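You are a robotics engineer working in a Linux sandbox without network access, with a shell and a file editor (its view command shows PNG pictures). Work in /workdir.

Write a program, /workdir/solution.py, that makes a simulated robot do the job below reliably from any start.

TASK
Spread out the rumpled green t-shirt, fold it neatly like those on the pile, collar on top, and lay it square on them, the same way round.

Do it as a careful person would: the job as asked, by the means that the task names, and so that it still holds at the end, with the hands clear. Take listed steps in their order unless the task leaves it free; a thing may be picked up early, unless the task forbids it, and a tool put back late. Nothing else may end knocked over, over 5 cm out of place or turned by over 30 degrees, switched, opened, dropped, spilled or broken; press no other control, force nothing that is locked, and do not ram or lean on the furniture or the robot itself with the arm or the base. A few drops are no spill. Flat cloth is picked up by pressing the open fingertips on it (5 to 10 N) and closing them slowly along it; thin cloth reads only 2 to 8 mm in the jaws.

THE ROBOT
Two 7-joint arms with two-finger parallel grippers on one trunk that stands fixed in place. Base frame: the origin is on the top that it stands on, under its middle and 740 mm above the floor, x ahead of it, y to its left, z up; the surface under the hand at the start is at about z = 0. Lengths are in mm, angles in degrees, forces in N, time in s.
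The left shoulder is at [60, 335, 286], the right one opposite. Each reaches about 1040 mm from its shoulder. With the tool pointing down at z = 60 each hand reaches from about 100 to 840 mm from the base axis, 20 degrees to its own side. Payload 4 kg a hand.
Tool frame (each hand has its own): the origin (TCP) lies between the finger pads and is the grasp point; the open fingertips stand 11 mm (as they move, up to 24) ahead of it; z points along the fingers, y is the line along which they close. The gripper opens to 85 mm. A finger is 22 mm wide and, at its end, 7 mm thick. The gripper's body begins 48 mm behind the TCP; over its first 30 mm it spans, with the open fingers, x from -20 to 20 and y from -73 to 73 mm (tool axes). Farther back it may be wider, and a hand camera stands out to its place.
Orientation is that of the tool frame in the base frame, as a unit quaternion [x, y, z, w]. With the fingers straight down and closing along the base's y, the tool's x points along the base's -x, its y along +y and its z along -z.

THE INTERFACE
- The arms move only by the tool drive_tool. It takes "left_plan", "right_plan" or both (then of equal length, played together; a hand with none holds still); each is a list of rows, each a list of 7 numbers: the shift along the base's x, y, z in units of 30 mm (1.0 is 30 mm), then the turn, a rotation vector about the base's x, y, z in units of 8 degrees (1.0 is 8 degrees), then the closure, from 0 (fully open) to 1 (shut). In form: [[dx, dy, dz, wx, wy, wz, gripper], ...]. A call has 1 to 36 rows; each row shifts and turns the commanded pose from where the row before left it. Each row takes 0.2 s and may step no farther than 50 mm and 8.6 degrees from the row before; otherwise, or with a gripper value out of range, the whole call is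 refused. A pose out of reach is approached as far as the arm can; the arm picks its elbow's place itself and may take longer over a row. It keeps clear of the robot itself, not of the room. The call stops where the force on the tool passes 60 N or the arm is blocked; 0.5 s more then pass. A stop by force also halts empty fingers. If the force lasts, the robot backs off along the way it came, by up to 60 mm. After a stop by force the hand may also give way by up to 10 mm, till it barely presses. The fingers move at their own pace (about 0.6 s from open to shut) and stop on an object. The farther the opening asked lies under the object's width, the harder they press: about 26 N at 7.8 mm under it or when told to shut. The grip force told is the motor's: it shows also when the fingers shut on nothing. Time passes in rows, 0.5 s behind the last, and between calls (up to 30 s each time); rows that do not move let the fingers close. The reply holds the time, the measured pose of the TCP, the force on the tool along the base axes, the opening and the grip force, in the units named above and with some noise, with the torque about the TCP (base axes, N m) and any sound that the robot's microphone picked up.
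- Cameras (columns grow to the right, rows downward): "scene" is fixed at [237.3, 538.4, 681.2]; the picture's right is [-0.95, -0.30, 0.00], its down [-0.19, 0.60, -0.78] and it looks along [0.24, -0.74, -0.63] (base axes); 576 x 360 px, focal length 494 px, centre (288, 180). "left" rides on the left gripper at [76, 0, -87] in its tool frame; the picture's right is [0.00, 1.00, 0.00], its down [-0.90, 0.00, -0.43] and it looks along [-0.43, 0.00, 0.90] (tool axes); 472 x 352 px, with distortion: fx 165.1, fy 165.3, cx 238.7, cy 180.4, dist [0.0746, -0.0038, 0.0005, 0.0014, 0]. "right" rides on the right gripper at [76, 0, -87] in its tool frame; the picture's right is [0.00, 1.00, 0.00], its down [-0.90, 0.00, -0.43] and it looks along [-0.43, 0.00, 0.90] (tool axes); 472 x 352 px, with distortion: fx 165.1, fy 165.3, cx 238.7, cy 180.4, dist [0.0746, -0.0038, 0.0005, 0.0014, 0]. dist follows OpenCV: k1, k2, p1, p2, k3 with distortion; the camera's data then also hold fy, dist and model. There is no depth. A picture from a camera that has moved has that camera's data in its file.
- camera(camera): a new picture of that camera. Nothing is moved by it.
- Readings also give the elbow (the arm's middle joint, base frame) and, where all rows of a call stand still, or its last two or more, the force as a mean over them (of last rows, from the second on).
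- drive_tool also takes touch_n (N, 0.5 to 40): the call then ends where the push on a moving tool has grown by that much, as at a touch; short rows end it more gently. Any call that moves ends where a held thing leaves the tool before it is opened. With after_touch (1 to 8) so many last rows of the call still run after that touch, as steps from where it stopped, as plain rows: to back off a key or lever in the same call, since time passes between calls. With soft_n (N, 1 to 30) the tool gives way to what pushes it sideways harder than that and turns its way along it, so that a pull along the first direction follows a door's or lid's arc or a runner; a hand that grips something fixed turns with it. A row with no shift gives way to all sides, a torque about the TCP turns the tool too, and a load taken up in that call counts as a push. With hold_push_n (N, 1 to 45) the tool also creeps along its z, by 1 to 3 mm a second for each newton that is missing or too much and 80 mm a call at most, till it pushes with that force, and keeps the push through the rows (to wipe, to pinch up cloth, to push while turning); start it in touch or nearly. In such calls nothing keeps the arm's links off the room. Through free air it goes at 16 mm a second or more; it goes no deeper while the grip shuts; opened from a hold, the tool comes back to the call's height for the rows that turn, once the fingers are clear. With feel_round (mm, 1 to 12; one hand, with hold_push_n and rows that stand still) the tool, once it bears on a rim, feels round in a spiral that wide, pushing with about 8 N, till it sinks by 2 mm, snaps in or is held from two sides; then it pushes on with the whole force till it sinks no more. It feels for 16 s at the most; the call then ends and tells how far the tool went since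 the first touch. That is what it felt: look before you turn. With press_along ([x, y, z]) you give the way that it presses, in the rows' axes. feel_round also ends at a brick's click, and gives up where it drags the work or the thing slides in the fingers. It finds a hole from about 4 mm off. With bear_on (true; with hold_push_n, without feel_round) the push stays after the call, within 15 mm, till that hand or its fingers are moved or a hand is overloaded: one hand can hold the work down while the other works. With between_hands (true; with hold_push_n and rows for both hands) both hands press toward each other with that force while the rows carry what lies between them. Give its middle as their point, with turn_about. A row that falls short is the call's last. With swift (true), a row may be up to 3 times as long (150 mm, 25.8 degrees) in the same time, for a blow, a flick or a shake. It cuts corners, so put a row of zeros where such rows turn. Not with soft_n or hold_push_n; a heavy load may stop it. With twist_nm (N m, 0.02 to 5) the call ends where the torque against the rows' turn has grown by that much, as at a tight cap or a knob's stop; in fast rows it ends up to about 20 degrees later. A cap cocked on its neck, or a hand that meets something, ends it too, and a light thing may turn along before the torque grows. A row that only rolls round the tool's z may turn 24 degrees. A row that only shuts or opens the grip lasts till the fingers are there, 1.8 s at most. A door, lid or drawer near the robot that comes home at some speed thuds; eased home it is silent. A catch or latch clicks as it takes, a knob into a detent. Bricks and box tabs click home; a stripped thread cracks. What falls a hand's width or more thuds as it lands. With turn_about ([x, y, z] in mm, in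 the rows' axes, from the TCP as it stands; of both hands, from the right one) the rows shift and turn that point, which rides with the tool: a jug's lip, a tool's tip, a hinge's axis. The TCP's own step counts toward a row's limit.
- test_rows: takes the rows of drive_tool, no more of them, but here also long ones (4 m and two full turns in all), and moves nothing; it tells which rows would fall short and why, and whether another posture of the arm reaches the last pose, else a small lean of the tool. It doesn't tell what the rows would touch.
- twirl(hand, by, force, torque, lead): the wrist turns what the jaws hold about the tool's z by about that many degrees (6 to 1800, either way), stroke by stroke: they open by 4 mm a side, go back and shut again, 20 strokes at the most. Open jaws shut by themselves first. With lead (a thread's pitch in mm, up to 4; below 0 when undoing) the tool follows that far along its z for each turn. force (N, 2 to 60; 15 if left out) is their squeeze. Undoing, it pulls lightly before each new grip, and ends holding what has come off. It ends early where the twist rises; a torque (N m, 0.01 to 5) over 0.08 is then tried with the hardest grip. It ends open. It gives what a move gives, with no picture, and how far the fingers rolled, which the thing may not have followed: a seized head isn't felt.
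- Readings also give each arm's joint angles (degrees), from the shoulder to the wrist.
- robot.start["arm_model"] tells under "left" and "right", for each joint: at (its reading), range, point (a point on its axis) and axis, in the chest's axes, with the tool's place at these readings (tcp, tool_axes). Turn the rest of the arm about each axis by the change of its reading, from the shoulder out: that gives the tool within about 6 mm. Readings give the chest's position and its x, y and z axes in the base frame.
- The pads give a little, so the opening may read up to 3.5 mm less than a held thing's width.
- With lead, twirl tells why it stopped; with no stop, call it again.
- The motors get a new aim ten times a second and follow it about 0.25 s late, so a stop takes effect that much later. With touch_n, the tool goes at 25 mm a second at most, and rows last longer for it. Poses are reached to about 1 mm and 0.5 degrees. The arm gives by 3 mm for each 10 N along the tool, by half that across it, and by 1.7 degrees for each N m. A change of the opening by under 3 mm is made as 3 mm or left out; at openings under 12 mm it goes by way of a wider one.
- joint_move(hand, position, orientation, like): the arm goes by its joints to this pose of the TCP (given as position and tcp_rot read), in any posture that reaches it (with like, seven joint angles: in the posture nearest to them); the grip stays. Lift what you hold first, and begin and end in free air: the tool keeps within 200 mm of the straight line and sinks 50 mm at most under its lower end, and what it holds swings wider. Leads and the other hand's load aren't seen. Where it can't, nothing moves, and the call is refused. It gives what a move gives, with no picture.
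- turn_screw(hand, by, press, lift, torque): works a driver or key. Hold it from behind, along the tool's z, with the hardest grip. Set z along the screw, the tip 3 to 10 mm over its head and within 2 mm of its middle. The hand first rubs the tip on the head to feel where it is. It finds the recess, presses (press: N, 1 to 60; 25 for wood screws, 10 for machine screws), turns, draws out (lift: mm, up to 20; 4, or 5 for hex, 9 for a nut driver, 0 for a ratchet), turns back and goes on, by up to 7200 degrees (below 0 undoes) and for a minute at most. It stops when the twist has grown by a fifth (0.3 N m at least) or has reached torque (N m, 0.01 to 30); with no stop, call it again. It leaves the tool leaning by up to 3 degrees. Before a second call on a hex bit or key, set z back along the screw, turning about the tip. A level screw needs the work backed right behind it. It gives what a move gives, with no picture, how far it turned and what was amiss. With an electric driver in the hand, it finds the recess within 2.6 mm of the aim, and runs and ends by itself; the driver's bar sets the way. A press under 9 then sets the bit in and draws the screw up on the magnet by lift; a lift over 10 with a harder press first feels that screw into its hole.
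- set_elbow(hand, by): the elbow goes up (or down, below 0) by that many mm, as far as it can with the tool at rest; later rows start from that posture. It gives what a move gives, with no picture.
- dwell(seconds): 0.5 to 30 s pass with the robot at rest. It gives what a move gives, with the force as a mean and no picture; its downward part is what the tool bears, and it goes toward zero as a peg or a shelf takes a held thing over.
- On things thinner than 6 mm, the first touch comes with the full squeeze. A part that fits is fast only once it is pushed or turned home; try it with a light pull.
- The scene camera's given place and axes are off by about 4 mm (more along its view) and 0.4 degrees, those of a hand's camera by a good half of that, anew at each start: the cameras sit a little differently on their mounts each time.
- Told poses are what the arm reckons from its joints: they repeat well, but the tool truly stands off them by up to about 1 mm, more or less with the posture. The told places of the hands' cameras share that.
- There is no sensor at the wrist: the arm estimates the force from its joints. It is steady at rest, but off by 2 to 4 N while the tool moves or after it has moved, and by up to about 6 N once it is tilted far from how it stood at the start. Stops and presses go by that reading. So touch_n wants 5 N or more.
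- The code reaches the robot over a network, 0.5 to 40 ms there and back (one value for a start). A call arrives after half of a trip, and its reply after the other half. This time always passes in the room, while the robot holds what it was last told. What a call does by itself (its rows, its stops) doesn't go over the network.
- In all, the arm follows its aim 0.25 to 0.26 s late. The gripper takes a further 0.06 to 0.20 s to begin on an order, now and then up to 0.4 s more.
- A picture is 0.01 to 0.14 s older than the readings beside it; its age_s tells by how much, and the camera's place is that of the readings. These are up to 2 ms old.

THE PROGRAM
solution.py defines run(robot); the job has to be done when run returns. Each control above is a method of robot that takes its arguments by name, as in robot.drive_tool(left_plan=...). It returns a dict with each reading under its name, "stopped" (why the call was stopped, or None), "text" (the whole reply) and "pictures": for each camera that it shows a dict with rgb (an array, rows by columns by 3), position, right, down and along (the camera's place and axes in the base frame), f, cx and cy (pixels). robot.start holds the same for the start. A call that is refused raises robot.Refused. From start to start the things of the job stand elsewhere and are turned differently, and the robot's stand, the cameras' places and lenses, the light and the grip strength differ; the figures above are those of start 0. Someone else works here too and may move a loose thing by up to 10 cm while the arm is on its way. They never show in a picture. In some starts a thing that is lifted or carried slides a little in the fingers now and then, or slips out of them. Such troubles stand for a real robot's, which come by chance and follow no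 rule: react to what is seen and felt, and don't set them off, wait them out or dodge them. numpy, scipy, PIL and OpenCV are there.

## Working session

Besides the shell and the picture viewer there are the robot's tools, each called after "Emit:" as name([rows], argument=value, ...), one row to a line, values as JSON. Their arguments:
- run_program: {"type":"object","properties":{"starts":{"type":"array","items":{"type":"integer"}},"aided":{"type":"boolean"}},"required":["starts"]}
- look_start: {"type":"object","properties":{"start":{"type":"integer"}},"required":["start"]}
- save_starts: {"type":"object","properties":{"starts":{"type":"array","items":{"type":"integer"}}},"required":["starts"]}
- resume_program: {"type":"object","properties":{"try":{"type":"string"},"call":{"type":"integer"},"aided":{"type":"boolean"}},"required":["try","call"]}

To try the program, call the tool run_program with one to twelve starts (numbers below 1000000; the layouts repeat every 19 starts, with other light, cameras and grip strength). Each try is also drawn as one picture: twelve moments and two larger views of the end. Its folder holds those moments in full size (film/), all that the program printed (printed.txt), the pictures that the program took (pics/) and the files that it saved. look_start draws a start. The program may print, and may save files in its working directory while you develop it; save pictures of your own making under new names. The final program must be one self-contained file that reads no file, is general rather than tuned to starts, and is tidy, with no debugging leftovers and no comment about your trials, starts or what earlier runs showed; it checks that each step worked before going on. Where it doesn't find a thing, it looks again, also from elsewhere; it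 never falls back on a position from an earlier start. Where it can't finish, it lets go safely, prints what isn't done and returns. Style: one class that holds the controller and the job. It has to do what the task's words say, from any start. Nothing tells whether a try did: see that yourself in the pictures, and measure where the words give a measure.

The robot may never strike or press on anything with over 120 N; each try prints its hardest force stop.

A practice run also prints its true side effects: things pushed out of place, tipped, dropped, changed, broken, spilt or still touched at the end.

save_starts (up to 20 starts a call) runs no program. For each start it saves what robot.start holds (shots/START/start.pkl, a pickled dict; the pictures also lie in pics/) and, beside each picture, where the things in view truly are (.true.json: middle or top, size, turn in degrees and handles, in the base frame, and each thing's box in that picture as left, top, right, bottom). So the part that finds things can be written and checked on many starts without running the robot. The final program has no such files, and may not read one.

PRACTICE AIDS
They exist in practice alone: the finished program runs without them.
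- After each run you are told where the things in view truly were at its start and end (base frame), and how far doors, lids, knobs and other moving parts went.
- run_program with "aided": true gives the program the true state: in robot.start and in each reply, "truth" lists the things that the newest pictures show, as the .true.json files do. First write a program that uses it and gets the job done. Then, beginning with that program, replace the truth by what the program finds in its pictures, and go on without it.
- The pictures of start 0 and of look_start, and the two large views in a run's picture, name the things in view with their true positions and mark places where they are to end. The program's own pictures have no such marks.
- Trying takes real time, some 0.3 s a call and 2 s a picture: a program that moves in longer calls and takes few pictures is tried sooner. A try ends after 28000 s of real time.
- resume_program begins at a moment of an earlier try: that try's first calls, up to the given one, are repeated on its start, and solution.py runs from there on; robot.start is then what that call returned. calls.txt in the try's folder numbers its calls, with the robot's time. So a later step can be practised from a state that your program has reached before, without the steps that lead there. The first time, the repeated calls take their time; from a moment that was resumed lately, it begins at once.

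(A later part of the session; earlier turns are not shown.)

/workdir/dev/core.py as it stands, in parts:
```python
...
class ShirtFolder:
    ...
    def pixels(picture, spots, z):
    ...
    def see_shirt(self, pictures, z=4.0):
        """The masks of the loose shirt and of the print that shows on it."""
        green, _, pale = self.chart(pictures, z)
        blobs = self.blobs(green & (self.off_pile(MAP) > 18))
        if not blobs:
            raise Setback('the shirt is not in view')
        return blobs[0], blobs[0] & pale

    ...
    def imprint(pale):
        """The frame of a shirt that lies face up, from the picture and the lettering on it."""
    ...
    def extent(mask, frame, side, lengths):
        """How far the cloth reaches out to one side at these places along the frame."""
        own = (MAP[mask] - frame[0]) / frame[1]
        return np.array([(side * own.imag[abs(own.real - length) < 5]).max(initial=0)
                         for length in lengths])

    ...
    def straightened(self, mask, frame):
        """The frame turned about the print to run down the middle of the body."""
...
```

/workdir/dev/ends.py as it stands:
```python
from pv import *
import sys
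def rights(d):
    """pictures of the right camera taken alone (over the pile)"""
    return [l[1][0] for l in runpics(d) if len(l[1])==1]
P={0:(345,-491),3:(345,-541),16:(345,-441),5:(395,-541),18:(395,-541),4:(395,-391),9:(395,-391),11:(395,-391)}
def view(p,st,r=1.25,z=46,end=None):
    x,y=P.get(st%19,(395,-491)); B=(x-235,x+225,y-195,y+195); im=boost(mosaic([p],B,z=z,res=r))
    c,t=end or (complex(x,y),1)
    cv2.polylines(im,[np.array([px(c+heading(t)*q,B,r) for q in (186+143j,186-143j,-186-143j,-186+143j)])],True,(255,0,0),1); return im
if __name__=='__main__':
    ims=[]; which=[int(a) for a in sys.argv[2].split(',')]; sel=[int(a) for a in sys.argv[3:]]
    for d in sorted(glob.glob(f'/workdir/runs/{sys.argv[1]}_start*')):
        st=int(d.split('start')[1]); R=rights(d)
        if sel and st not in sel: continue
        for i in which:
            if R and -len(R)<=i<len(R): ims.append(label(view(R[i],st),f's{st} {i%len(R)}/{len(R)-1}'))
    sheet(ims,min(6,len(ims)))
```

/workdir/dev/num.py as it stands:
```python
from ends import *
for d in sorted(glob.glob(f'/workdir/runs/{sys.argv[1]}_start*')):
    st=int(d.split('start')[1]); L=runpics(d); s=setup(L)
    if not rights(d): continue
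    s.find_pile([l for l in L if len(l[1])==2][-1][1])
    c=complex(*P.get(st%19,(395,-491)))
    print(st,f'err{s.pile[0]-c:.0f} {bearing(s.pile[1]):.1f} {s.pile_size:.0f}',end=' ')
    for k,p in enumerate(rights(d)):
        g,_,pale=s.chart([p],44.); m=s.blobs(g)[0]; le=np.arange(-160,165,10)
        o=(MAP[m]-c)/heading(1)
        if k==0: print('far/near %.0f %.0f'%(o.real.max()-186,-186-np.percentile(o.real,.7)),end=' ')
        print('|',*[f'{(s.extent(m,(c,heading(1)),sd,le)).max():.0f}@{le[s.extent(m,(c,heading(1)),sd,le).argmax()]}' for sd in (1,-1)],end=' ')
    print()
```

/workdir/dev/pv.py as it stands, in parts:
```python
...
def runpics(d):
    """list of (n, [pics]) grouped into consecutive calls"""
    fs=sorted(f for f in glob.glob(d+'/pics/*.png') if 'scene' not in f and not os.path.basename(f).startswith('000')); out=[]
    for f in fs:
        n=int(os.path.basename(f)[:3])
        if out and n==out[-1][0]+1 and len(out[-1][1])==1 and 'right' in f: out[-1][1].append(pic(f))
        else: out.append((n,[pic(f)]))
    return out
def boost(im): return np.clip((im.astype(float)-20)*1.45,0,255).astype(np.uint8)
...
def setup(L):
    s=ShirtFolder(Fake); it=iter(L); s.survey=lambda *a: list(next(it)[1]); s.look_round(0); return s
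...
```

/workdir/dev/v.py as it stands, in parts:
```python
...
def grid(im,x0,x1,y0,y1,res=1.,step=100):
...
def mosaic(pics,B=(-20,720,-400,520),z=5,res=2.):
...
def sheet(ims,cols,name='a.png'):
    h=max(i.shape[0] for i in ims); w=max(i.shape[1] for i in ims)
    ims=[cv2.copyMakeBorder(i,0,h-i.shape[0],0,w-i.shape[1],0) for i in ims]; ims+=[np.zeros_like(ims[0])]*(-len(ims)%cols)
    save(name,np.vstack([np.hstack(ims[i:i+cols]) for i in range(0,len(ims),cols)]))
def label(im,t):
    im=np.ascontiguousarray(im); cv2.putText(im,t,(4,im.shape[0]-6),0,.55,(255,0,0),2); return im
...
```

Emit:
run_program(starts=[306,307,308,309,310,311,312,313,314,315,316,317], aided=true)

```text
start 306: the program ran to its end; ended at 173 s after 83 calls; force stops 0; side effects: none; picture: runs/055_start306/film.png
truly, at the start (base frame, mm): green t-shirt middle [388.0, 4.0, 9.0], its own corners (two of the hem, then the upper outer ends) [[342.0, -135.0, 10.0], [489.0, -65.0, 38.0], [507.0, -253.0, 1.0], [298.0, -38.0, 7.0]], the middle of its top edge [585.0, 124.0, 2.0], 39% lying open; folded green t-shirt middle [395.0, -491.0, 29.0], turned -89.0 degrees; folded green t-shirt middle [413.0, -498.0, 9.0], turned -91.0 degrees
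truly, at the end (base frame, mm): green t-shirt middle [387.0, -477.0, 56.0], its own corners (two of the hem, then the upper outer ends) [[505.0, -393.0, 46.0], [467.0, -532.0, 46.0], [497.0, -541.0, 40.0], [479.0, -436.0, 51.0]], the middle of its top edge [579.0, -451.0, 41.0], 29% lying open
v 2  uu p 6.5 6.8 so p 5.7 oo p 6.8 6.5 fo z26 h64,-222 s69,-339 p 6.5 7.3 ff z35 h79,-82 s86,-107 p 5.9 4.3 | z87 h99,-48 s50,-58 | z87 h90,-48 s48,-58 end []

start 307: the program ran to its end; ended at 187 s after 89 calls; force stops 0; side effects: none; picture: runs/055_start307/film.png
truly, at the start (base frame, mm): green t-shirt middle [306.0, -22.0, 9.0], its own corners (two of the hem, then the upper outer ends) [[229.0, -146.0, 10.0], [388.0, -112.0, 38.0], [363.0, -299.0, 1.0], [209.0, -42.0, 7.0]], the middle of its top edge [525.0, 50.0, 2.0], 39% lying open; folded green t-shirt middle [345.0, -541.0, 29.0], turned -89.0 degrees; folded green t-shirt middle [363.0, -548.0, 9.0], turned -91.0 degrees
truly, at the end (base frame, mm): green t-shirt middle [331.0, -544.0, 54.0], its own corners (two of the hem, then the upper outer ends) [[450.0, -487.0, 53.0], [454.0, -613.0, 52.0], [452.0, -569.0, 48.0], [443.0, -521.0, 46.0]], the middle of its top edge [523.0, -534.0, 41.0], 29% lying open; folded green t-shirt middle [345.0, -541.0, 29.0], turned -89.0 degrees
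truly, parts that move: plant carton left top flap turns from 90 (shut) to 0 (open) degrees: 0 at the start, 0 to 0 on the way, 0 at the end; plant carton front top flap turns from 90 (shut) to 0 (open) degrees: 0 at the start, 0 to 0 on the way, 0 at the end; plant carton left wall turns from 90 (shut) to 0 (open) degrees: 2 at the start, 2 to 2 on the way, 2 at the end
v 1  uu p 5.2 6.8 so p 3.6 oo p 3.2 3.2 of z44 h206,-65 s311,65 p 7.6 6.5 ff z41 h32,-85 s-23,44 p 7.9 7.6 | z82 h62,-82 s22,-31 | z83 h54,-74 s20,-28 | z83 h54,-72 s20,-28 end []

start 308: the program ran to its end; ended at 185 s after 88 calls; force stops 0; side effects: none; picture: runs/055_start308/film.png
truly, at the start (base frame, mm): green t-shirt middle [353.0, 100.0, 9.0], its own corners (two of the hem, then the upper outer ends) [[284.0, -29.0, 10.0], [441.0, 16.0, 38.0], [427.0, -173.0, 1.0], [257.0, 73.0, 7.0]], the middle of its top edge [567.0, 186.0, 2.0], 39% lying open; folded green t-shirt middle [395.0, -391.0, 29.0], turned -89.0 degrees; folded green t-shirt middle [413.0, -398.0, 9.0], turned -91.0 degrees
truly, at the end (base frame, mm): green t-shirt middle [390.0, -381.0, 53.0], its own corners (two of the hem, then the upper outer ends) [[498.0, -300.0, 46.0], [501.0, -450.0, 41.0], [502.0, -442.0, 49.0], [495.0, -370.0, 43.0]], the middle of its top edge [592.0, -374.0, 30.0], 31% lying open; folded green t-shirt middle [395.0, -392.0, 29.0], turned -89.0 degrees; folded green t-shirt middle [413.0, -399.0, 9.0], turned -92.0 degrees
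v 7  uu p 5.6 5.9 so p 5.2 oo p 7.2 3.2 fo z35 h33,-243 s24,-347 p 2.0 2.9 ff z35 h34,-33 s30,-98 p 8.5 7.6 | z82 h92,-64 s19,-55 | z89 h86,-65 s15,-57 | z89 h84,-66 s14,-58 end ['it reaches over the edge of the pile']

start 309: the program ran to its end; ended at 365 s after 222 calls; force stops 1, the hardest at 60 N; side effects: none; picture: runs/055_start309/film.png
truly, at the start (base frame, mm): green t-shirt middle [390.0, -33.0, 9.0], its own corners (two of the hem, then the upper outer ends) [[303.0, -150.0, 10.0], [465.0, -130.0, 38.0], [423.0, -314.0, 1.0], [291.0, -45.0, 7.0]], the middle of its top edge [615.0, 19.0, 2.0], 39% lying open; folded green t-shirt middle [395.0, -541.0, 29.0], turned -89.0 degrees; folded green t-shirt middle [413.0, -548.0, 9.0], turned -91.0 degrees
truly, at the end (base frame, mm): green t-shirt middle [475.0, 8.0, 11.0], its own corners (two of the hem, then the upper outer ends) [[134.0, -146.0, 2.0], [274.0, 238.0, 3.0], [624.0, 236.0, 1.0], [497.0, -161.0, 21.0]], the middle of its top edge [608.0, -50.0, 14.0], 58% lying open
v 5  uu p 7.6 7.6 so p 6.8 oo p 8.1 7.3 of z25 h235,-51 s306,69 p 8.1 7.3Setback: the left hand has lost the cloth ufSetback: stopped in row 26 (right hand): the arm was blocked (hand on something outside); the commanded pose is now the measured one [rjoint 4  4.0 0.0 ) uuSetback: stopped in row 27 (right hand): the arm was blocked (hand on something outside); the commanded pose is now the measured one [rjoint 4  32.0 0.0 ) uuSetback: stopped in row 26 (right hand): the arm was blocked (hand on something outside); the commanded pose is now the measured one uuSetback: the arms cannot follow the route [ljoint 6  5.0 0.0 ) [ljoint 6  34.0 0.0 ) [rjoint 6  25.0 2.0 ) uu p 8.4 7.6 usSetback: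 stopped in row 14 (left hand): the force on the tool passed its limit at 60 N (the readings are from after the stop); the commanded pose is now the measured one su p 7.3 7.3Setback: a hand has caught more than the shoulder uu p 7.6 4.1Setback: a hand has caught more than the shoulder uu p 6.8 7.3 uu p 7.6 8.1 end ['it is not folded and not on the pile']

start 310: the program ran to its end; ended at 173 s after 84 calls; force stops 0; side effects: none; picture: runs/055_start310/film.png
truly, at the start (base frame, mm): green t-shirt middle [377.0, 4.0, 9.0], its own corners (two of the hem, then the upper outer ends) [[340.0, -137.0, 10.0], [483.0, -58.0, 38.0], [513.0, -244.0, 1.0], [290.0, -44.0, 7.0]], the middle of its top edge [566.0, 137.0, 2.0], 39% lying open; folded green t-shirt middle [395.0, -491.0, 29.0], turned -89.0 degrees; folded green t-shirt middle [413.0, -498.0, 9.0], turned -91.0 degrees
truly, at the end (base frame, mm): green t-shirt middle [379.0, -492.0, 52.0], its own corners (two of the hem, then the upper outer ends) [[491.0, -383.0, 41.0], [492.0, -555.0, 44.0], [511.0, -542.0, 40.0], [465.0, -448.0, 54.0]], the middle of its top edge [575.0, -469.0, 41.0], 31% lying open
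truly, parts that move: plant carton left top flap turns from 90 (shut) to 0 (open) degrees: 0 at the start, 0 to 0 on the way, 0 at the end; plant carton front top flap turns from 90 (shut) to 0 (open) degrees: 0 at the start, 0 to 0 on the way, 0 at the end; plant carton left wall turns from 90 (shut) to 0 (open) degrees: 2 at the start, 2 to 2 on the way, 2 at the end
v 3  uu p 4.4 7.1 so p 4.1 oo p 5.3 3.6 fo z35 h89,-212 s-72,-338 p 6.0 6.0 ff z35 h99,-41 s-61,-111 p 6.5 7.7 | z80 h109,-71 s42,-58 | z86 h106,-66 s42,-53 end []

start 311: the program ran to its end; ended at 203 s after 98 calls; force stops 0; side effects: none; picture: runs/055_start311/film.png
truly, at the start (base frame, mm): green t-shirt middle [379.0, 38.0, 9.0], its own corners (two of the hem, then the upper outer ends) [[282.0, -72.0, 10.0], [445.0, -65.0, 38.0], [388.0, -245.0, 1.0], [279.0, 34.0, 7.0]], the middle of its top edge [607.0, 72.0, 2.0], 39% lying open; folded green t-shirt middle [395.0, -491.0, 29.0], turned -89.0 degrees; folded green t-shirt middle [413.0, -498.0, 9.0], turned -91.0 degrees
truly, at the end (base frame, mm): green t-shirt middle [377.0, -498.0, 52.0], its own corners (two of the hem, then the upper outer ends) [[517.0, -383.0, 46.0], [495.0, -569.0, 46.0], [475.0, -515.0, 46.0], [488.0, -460.0, 52.0]], the middle of its top edge [563.0, -504.0, 41.0], 30% lying open; folded green t-shirt middle [388.0, -509.0, 29.0], turned -90.0 degrees; folded green t-shirt middle [410.0, -509.0, 9.0], turned -93.0 degrees
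truly, parts that move: plant carton left top flap turns from 90 (shut) to 0 (open) degrees: 0 at the start, 0 to 0 on the way, 0 at the end; plant carton front top flap turns from 90 (shut) to 0 (open) degrees: 0 at the start, 0 to 0 on the way, 0 at the end; plant carton left wall turns from 90 (shut) to 0 (open) degrees: 2 at the start, 2 to 2 on the way, 2 at the end; plant carton left bottom flap turns from 90 (shut) to 0 (open) degrees: 0 at the start, 0 to 0 on the way, 0 at the end
v 9  uu p 4.8 8.0 so p 2.5 oo p 5.1 2.9 of z25 h232,-37 s322,56 p 7.2 3.2 ff z28 h34,-56 s-46,40 p 3.6 8.7 | z82 h136,-69 s52,-9 | z80 h114,-76 s34,-22 | z84 h103,-82 s27,-28 | z85 h103,-82 s27,-28 end []

start 312: the program ran to its end; ended at 186 s after 92 calls; force stops 0; side effects: none; picture: runs/055_start312/film.png
truly, at the start (base frame, mm): green t-shirt middle [356.0, 41.0, 9.0], its own corners (two of the hem, then the upper outer ends) [[294.0, -92.0, 10.0], [449.0, -38.0, 38.0], [446.0, -227.0, 1.0], [261.0, 9.0, 7.0]], the middle of its top edge [564.0, 140.0, 2.0], 39% lying open; folded green t-shirt middle [395.0, -491.0, 29.0], turned -89.0 degrees; folded green t-shirt middle [413.0, -498.0, 9.0], turned -91.0 degrees
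truly, at the end (base frame, mm): green t-shirt middle [393.0, -481.0, 54.0], its own corners (two of the hem, then the upper outer ends) [[495.0, -396.0, 43.0], [514.0, -530.0, 46.0], [498.0, -476.0, 47.0], [510.0, -418.0, 59.0]], the middle of its top edge [581.0, -469.0, 40.0], 30% lying open; folded green t-shirt middle [395.0, -491.0, 29.0], turned -89.0 degrees; folded green t-shirt middle [413.0, -498.0, 9.0], turned -91.0 degrees
v 8  uu p 3.5 4.1 so p 2.3 oo p 7.5 3.5 fo z46 h21,-228 s-38,-336 p 6.7 3.5 ff z32 h23,-17 s-32,62 p 6.1 7.2 | z79 h126,-40 s97,15 | z90 h101,-40 s77,14 | z91 h96,-40 s74,14 | z92 h94,-40 s72,14 end ['it reaches over the edge of the pile']

start 313: the program ran to its end; ended at 158 s after 71 calls; force stops 0; side effects: none; picture: runs/055_start313/film.png
truly, at the start (base frame, mm): green t-shirt middle [406.0, 117.0, 9.0], its own corners (two of the hem, then the upper outer ends) [[323.0, -4.0, 10.0], [484.0, 23.0, 38.0], [450.0, -163.0, 1.0], [307.0, 101.0, 7.0]], the middle of its top edge [628.0, 178.0, 2.0], 39% lying open; folded green t-shirt middle [395.0, -391.0, 29.0], turned -89.0 degrees
truly, at the end (base frame, mm): green t-shirt middle [384.0, -387.0, 54.0], its own corners (two of the hem, then the upper outer ends) [[503.0, -289.0, 46.0], [482.0, -435.0, 41.0], [492.0, -444.0, 53.0], [458.0, -350.0, 56.0]], the middle of its top edge [581.0, -371.0, 41.0], 30% lying open; folded green t-shirt middle [395.0, -391.0, 29.0], turned -89.0 degrees
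v 6  uu p 6.1 6.7 so p 4.9 oo p 6.7 6.4 fo z30 h57,-234 s60,-335 p 2.3 3.2 ff z35 h45,-55 s72,-95 p 5.5 3.5 | z80 h106,-45 s42,-54 | z89 h100,-45 s41,-54 end []

start 314: the program ran to its end; ended at 174 s after 83 calls; force stops 0; side effects: none; picture: runs/055_start314/film.png
truly, at the start (base frame, mm): green t-shirt middle [402.0, 8.0, 9.0], its own corners (two of the hem, then the upper outer ends) [[371.0, -136.0, 10.0], [510.0, -50.0, 38.0], [548.0, -235.0, 1.0], [317.0, -44.0, 7.0]], the middle of its top edge [585.0, 148.0, 2.0], 39% lying open; folded green t-shirt middle [395.0, -491.0, 29.0], turned -89.0 degrees; folded green t-shirt middle [413.0, -498.0, 9.0], turned -91.0 degrees
truly, at the end (base frame, mm): green t-shirt middle [385.0, -490.0, 53.0], its own corners (two of the hem, then the upper outer ends) [[512.0, -388.0, 44.0], [498.0, -560.0, 45.0], [493.0, -493.0, 46.0], [461.0, -466.0, 44.0]], the middle of its top edge [568.0, -484.0, 41.0], 29% lying open
truly, parts that move: plant carton left top flap turns from 90 (shut) to 0 (open) degrees: 0 at the start, 0 to 0 on the way, 0 at the end; plant carton front top flap turns from 90 (shut) to 0 (open) degrees: 0 at the start, 0 to 0 on the way, 0 at the end; plant carton left wall turns from 90 (shut) to 0 (open) degrees: 2 at the start, 2 to 2 on the way, 2 at the end
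v 0  uu p 2.4 6.8 so p 5.9 oo p 7.3 5.9 fo z34 h61,-226 s-75,-335 p 3.3 3.5 ff z29 h67,-29 s-63,71 p 4.4 6.4 | z81 h111,-77 s23,-6 | z83 h102,-70 s25,-3 end []

start 315: the program ran to its end; ended at 176 s after 77 calls; force stops 0; side effects: none; picture: runs/055_start315/film.png
truly, at the start (base frame, mm): green t-shirt middle [410.0, 139.0, 9.0], its own corners (two of the hem, then the upper outer ends) [[324.0, 20.0, 10.0], [486.0, 44.0, 38.0], [448.0, -141.0, 1.0], [311.0, 125.0, 7.0]], the middle of its top edge [633.0, 197.0, 2.0], 39% lying open; folded green t-shirt middle [395.0, -391.0, 29.0], turned -89.0 degrees; folded green t-shirt middle [413.0, -398.0, 9.0], turned -91.0 degrees
truly, at the end (base frame, mm): green t-shirt middle [380.0, -396.0, 53.0], its own corners (two of the hem, then the upper outer ends) [[507.0, -315.0, 42.0], [498.0, -457.0, 45.0], [493.0, -451.0, 42.0], [473.0, -400.0, 45.0]], the middle of its top edge [569.0, -380.0, 41.0], 29% lying open; folded green t-shirt middle [395.0, -391.0, 29.0], turned -89.0 degrees; folded green t-shirt middle [413.0, -397.0, 9.0], turned -91.0 degrees
truly, parts that move: plant carton left top flap turns from 90 (shut) to 0 (open) degrees: 0 at the start, 0 to 0 on the way, 0 at the end; plant carton front top flap turns from 90 (shut) to 0 (open) degrees: 0 at the start, 0 to 0 on the way, 0 at the end; plant carton left wall turns from 90 (shut) to 0 (open) degrees: 2 at the start, 2 to 2 on the way, 2 at the end
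v 11  uu p 6.4 8.0 so p 2.4 oo p 6.4 7.7 fo z25 h31,-215 s-85,-324 p 3.2 6.7 ff z27 h36,-38 s-74,-101 p 6.1 7.2 | z84 h79,-75 s-10,-66 | z86 h74,-68 s-10,-62 end []

start 316: the program ran to its end; ended at 535 s after 235 calls; force stops 0; side effects: none; picture: runs/055_start316/film.png
truly, at the start (base frame, mm): green t-shirt middle [434.0, 36.0, 9.0], its own corners (two of the hem, then the upper outer ends) [[335.0, -73.0, 10.0], [499.0, -68.0, 38.0], [440.0, -248.0, 1.0], [335.0, 33.0, 7.0]], the middle of its top edge [663.0, 67.0, 2.0], 39% lying open; folded green t-shirt middle [395.0, -491.0, 29.0], turned -89.0 degrees; folded green t-shirt middle [413.0, -498.0, 9.0], turned -91.0 degrees
truly, at the end (base frame, mm): green t-shirt middle [422.0, -22.0, 8.0], its own corners (two of the hem, then the upper outer ends) [[537.0, -321.0, 6.0], [508.0, 89.0, 20.0], [425.0, 149.0, 1.0], [197.0, -209.0, 1.0]], the middle of its top edge [197.0, 126.0, 2.0], 60% lying open
v 4  uu p 5.6 6.0 so p 5.6 so p 5.6 so p 4.8 oo p 3.2 3.2 fo z46 h17,-242 s35,-345 p 2.8 3.6 fu p 7.2 0.0 p 0.0 p 0.0Setback: the fingers get no cloth uu p 6.8 0.0 p 0.0 p 0.0Setback: the fingers get no cloth uu p 7.6 0.0 p 0.0 p 0.0Setback: the fingers get no cloth uu p 6.0 8.4Setback: the left hand has lost the cloth uu p 5.2 7.6 ou p 7.2 3.2 uu p 0.0 7.6 p 1.6 su p 6.0 0.0 p 0.0 p 0.0Setback: the fingers get no cloth end ['it is not folded and not on the pile']

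start 317: the program ran to its end; ended at 160 s after 82 calls; force stops 0; side effects: none; picture: runs/055_start317/film.png
truly, at the start (base frame, mm): green t-shirt middle [342.0, 33.0, 9.0], its own corners (two of the hem, then the upper outer ends) [[320.0, -112.0, 10.0], [453.0, -18.0, 38.0], [504.0, -200.0, 1.0], [260.0, -25.0, 7.0]], the middle of its top edge [515.0, 185.0, 2.0], 39% lying open; folded green t-shirt middle [395.0, -491.0, 29.0], turned -89.0 degrees; folded green t-shirt middle [413.0, -498.0, 9.0], turned -91.0 degrees
truly, at the end (base frame, mm): green t-shirt middle [384.0, -488.0, 52.0], its own corners (two of the hem, then the upper outer ends) [[492.0, -387.0, 49.0], [493.0, -559.0, 54.0], [505.0, -530.0, 40.0], [470.0, -449.0, 45.0]], the middle of its top edge [580.0, -455.0, 41.0], 30% lying open; folded green t-shirt middle [395.0, -491.0, 29.0], turned -89.0 degrees
v 10  uu p 4.1 7.1 so p 5.3 oo p 4.4 4.1 fo z26 h53,-218 s63,-343 p 3.6 5.6 ff z28 h59,-57 s71,-88 p 4.8 7.7 | z79 h102,-73 s37,-45 | z82 h99,-73 s37,-45 end []
```

```bash
cd /workdir/dev; cp ../runs/049_start294/solution.py ../solution.py
python - <<'EOF'
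from ends import *
D={int(open(d+'/printed.txt').read().split()[1]):d for d in glob.glob('/workdir/runs/055_*')}
ims=[]
for i in (0,-1):
  for v in sorted(D,key=lambda v:(v%4,v)):
    d=D[v]; st=int(d[-3:]); R=rights(d)
    if R: ims.append(label(view(R[i],st,r=2.0),f"{'ABCD'[v%4]} {st} {i%len(R)}"))
sheet(ims,10)
EOF
python num.py 055
```

```text
306 err-3+5j 1.3 357+280j far/near 11 -5 | 172@60 129@30 | 161@140 130@40 
307 err-3-2j 1.4 360+281j far/near 2 5 | 165@120 170@50 | 144@70 159@120 | 144@70 154@-40 
308 err-1+4j 1.5 357+281j far/near 23 -6 | 178@80 145@120 | 165@110 147@120 | 159@100 147@130 
310 err-6-0j 1.2 361+284j far/near 8 10 | 153@20 163@90 | 151@120 154@150 
311 err-5+2j 1.3 355+278j far/near -0 -3 | 190@80 152@30 | 164@80 159@110 | 154@80 159@-10 | 154@80 153@130 
312 err-1-1j 1.1 352+278j far/near 10 -15 | 195@100 149@140 | 175@90 151@130 | 176@90 151@130 | 169@90 149@130 
313 err-4-1j 1.3 354+278j far/near 2 -1 | 156@60 149@100 | 146@60 150@80 
314 err-2-1j 1.3 355+278j far/near 0 -7 | 160@70 163@110 | 148@70 155@100 
315 err-3-0j 1.2 355+279j far/near 0 1 | 154@70 160@80 | 139@-10 155@120 
317 err-4+3j 1.6 359+282j far/near 14 1 | 161@140 146@80 | 148@150 146@80 
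```

View /workdir/dev/a.png

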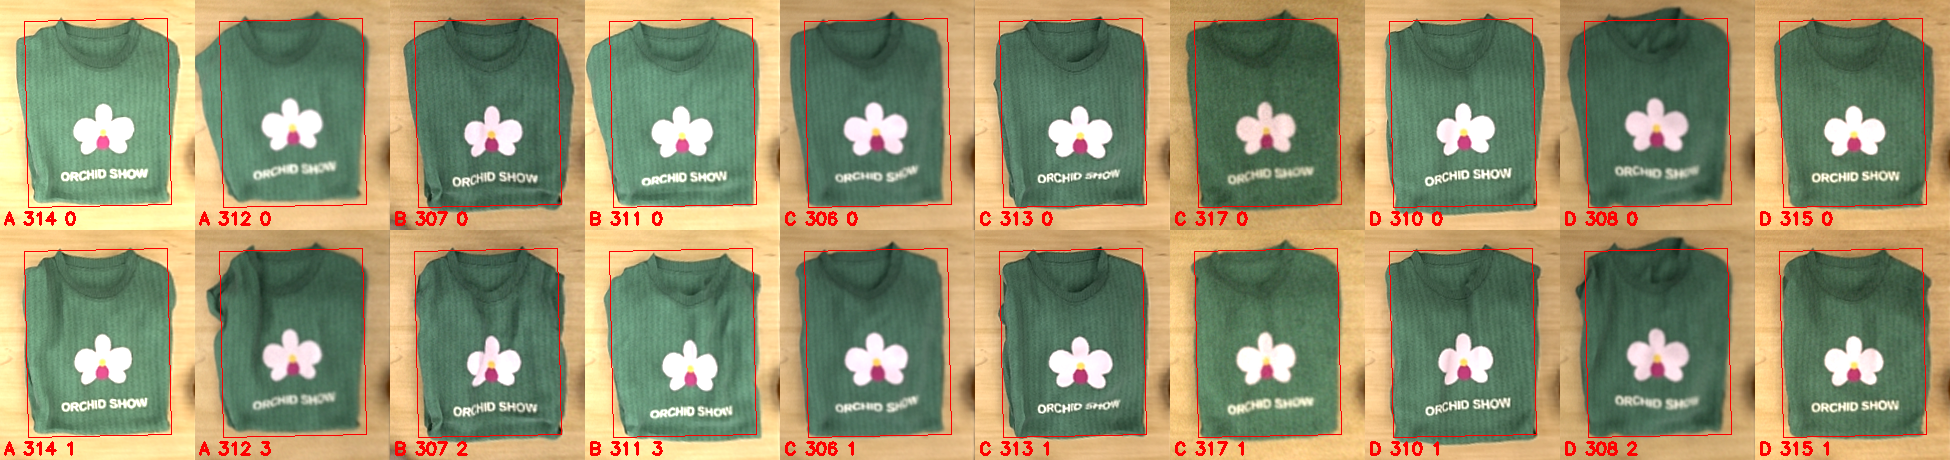

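```bash
cd /workdir/dev; python - <<'EOF'
from pv import *
ims=[]; B=(180,800,-300,480); r=2.5
def add(d,idx):
    L=[l for l in runpics('/workdir/runs/'+d) if len(l[1])==2]
    for i in idx: ims.append(label(grid(boost(mosaic(L[i][1],B,z=8,res=r)),*B,r,200),f'{d[-3:]} #{i}'))
add('055_start309',(3,4,5,6)); add('044_start289',(2,3))
add('055_start316',(3,4,5,6,7,8))
add('049_start297',(3,4,5,6)); add('055_start312',(3,4))
sheet(ims,6)
EOF
```

```text
(no output)
```

View /workdir/dev/a.png

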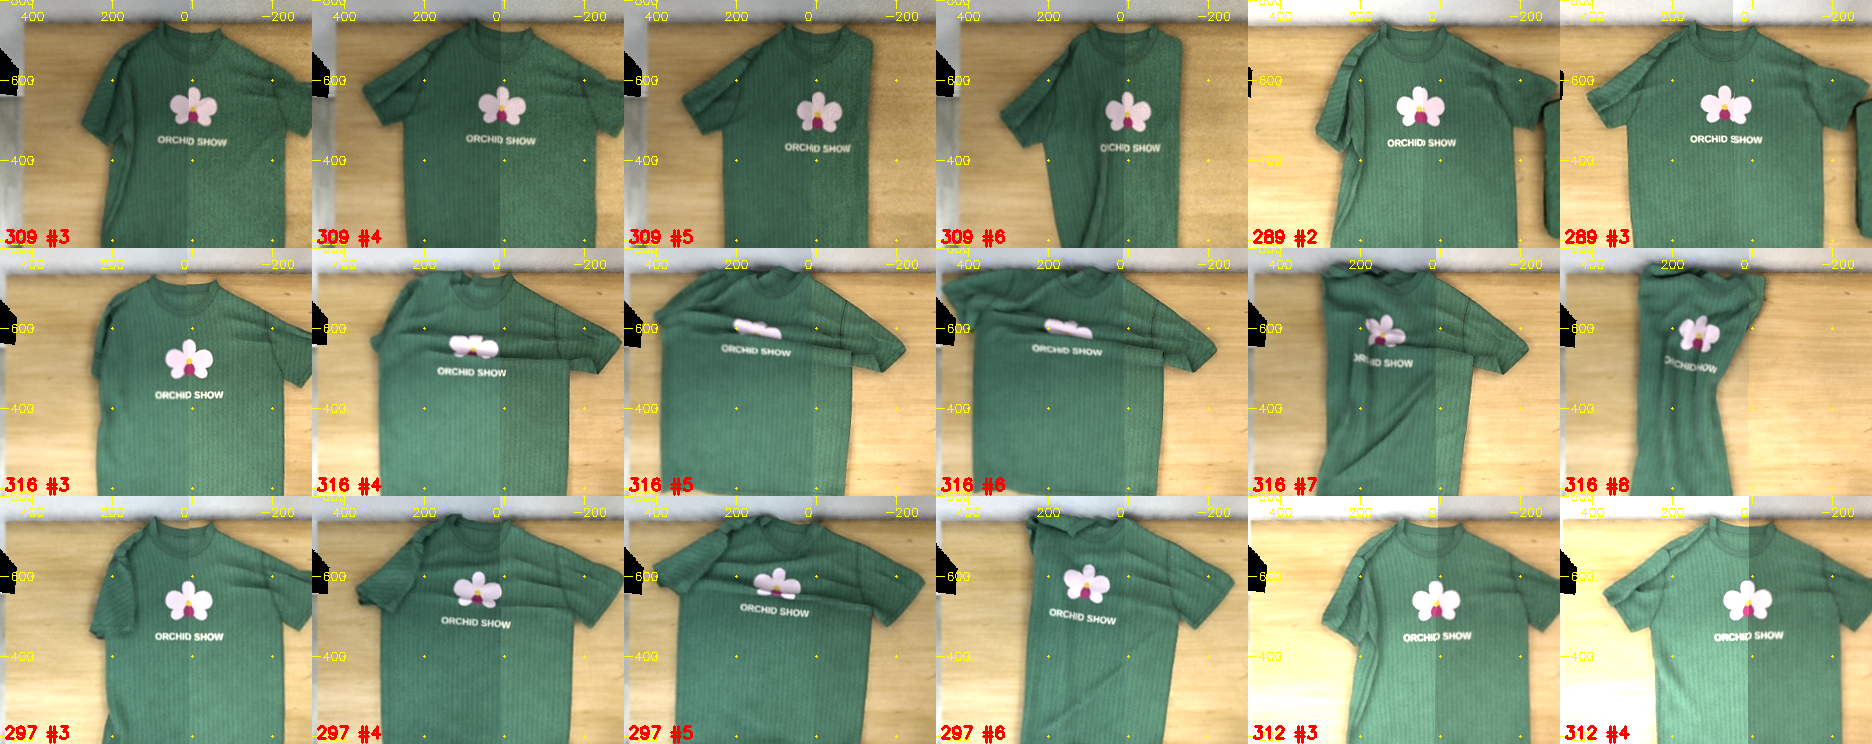

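```bash
cd /workdir/dev; cat > sl.py <<'EOF'
from pv import *
def crop(pics,f,side=1,r=2.6,A=(-380,20),Lt=(60,400)):
    G=f[0]+f[1]*(np.arange(A[1],A[0],-r)[:,None]+1j*side*np.arange(Lt[1],Lt[0],-r))
    p=pics[0 if side>0 else 1]; return boost(cv2.remap(p['rgb'],*ShirtFolder.pixels(p,G,8),cv2.INTER_LINEAR))
def after_lay(d,k=0):
    L=[l for l in runpics(d) if len(l[1])==2]; s=setup(L)
    i=(3 if int(d.split('/')[-1][:3])>=49 else 2)+k
    m,pale=s.see_shirt(L[i][1]); f=s.straightened(m,s.imprint(pale)); return s,L[i][1],m,f
if __name__=='__main__':
    out=[]
    for r in sys.argv[2:]:
        for d in glob.glob(f'/workdir/runs/{r}_start*'):
            st=int(d.split('start')[1])
            try: s,p,m,f=after_lay(d,int(sys.argv[1]))
            except Exception as e: continue
            e=s.extent(m,f,1,np.arange(-300,-100,10)).max()
            out.append((st%19,st,label(crop(p,f),f'L{st%19} {st} {e:.0f}')))
    sheet([o[2] for o in sorted(out,key=lambda o:o[:2])],12)
EOF
python sl.py 0 044 049 055; grep -ho " so t[0-9]* o[0-9.]*\| oo t[0-9]* o[0-9.]*" ../runs/044_*/printed.txt | sed 's/t[0-9]* //' | tr '\n' ' '
```

```text
 so o0.82  oo o0.88  so o0.86  oo o0.93  so o0.86  oo o0.93  so o0.83  oo o0.9  so o0.88  oo o0.92  so o0.85  oo o0.92  so o0.86  oo o0.92  so o0.85  oo o0.92  so o0.87  oo o0.91  so o0.88  oo o0.93  so o0.85  oo o0.93  oo o0.89 
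```

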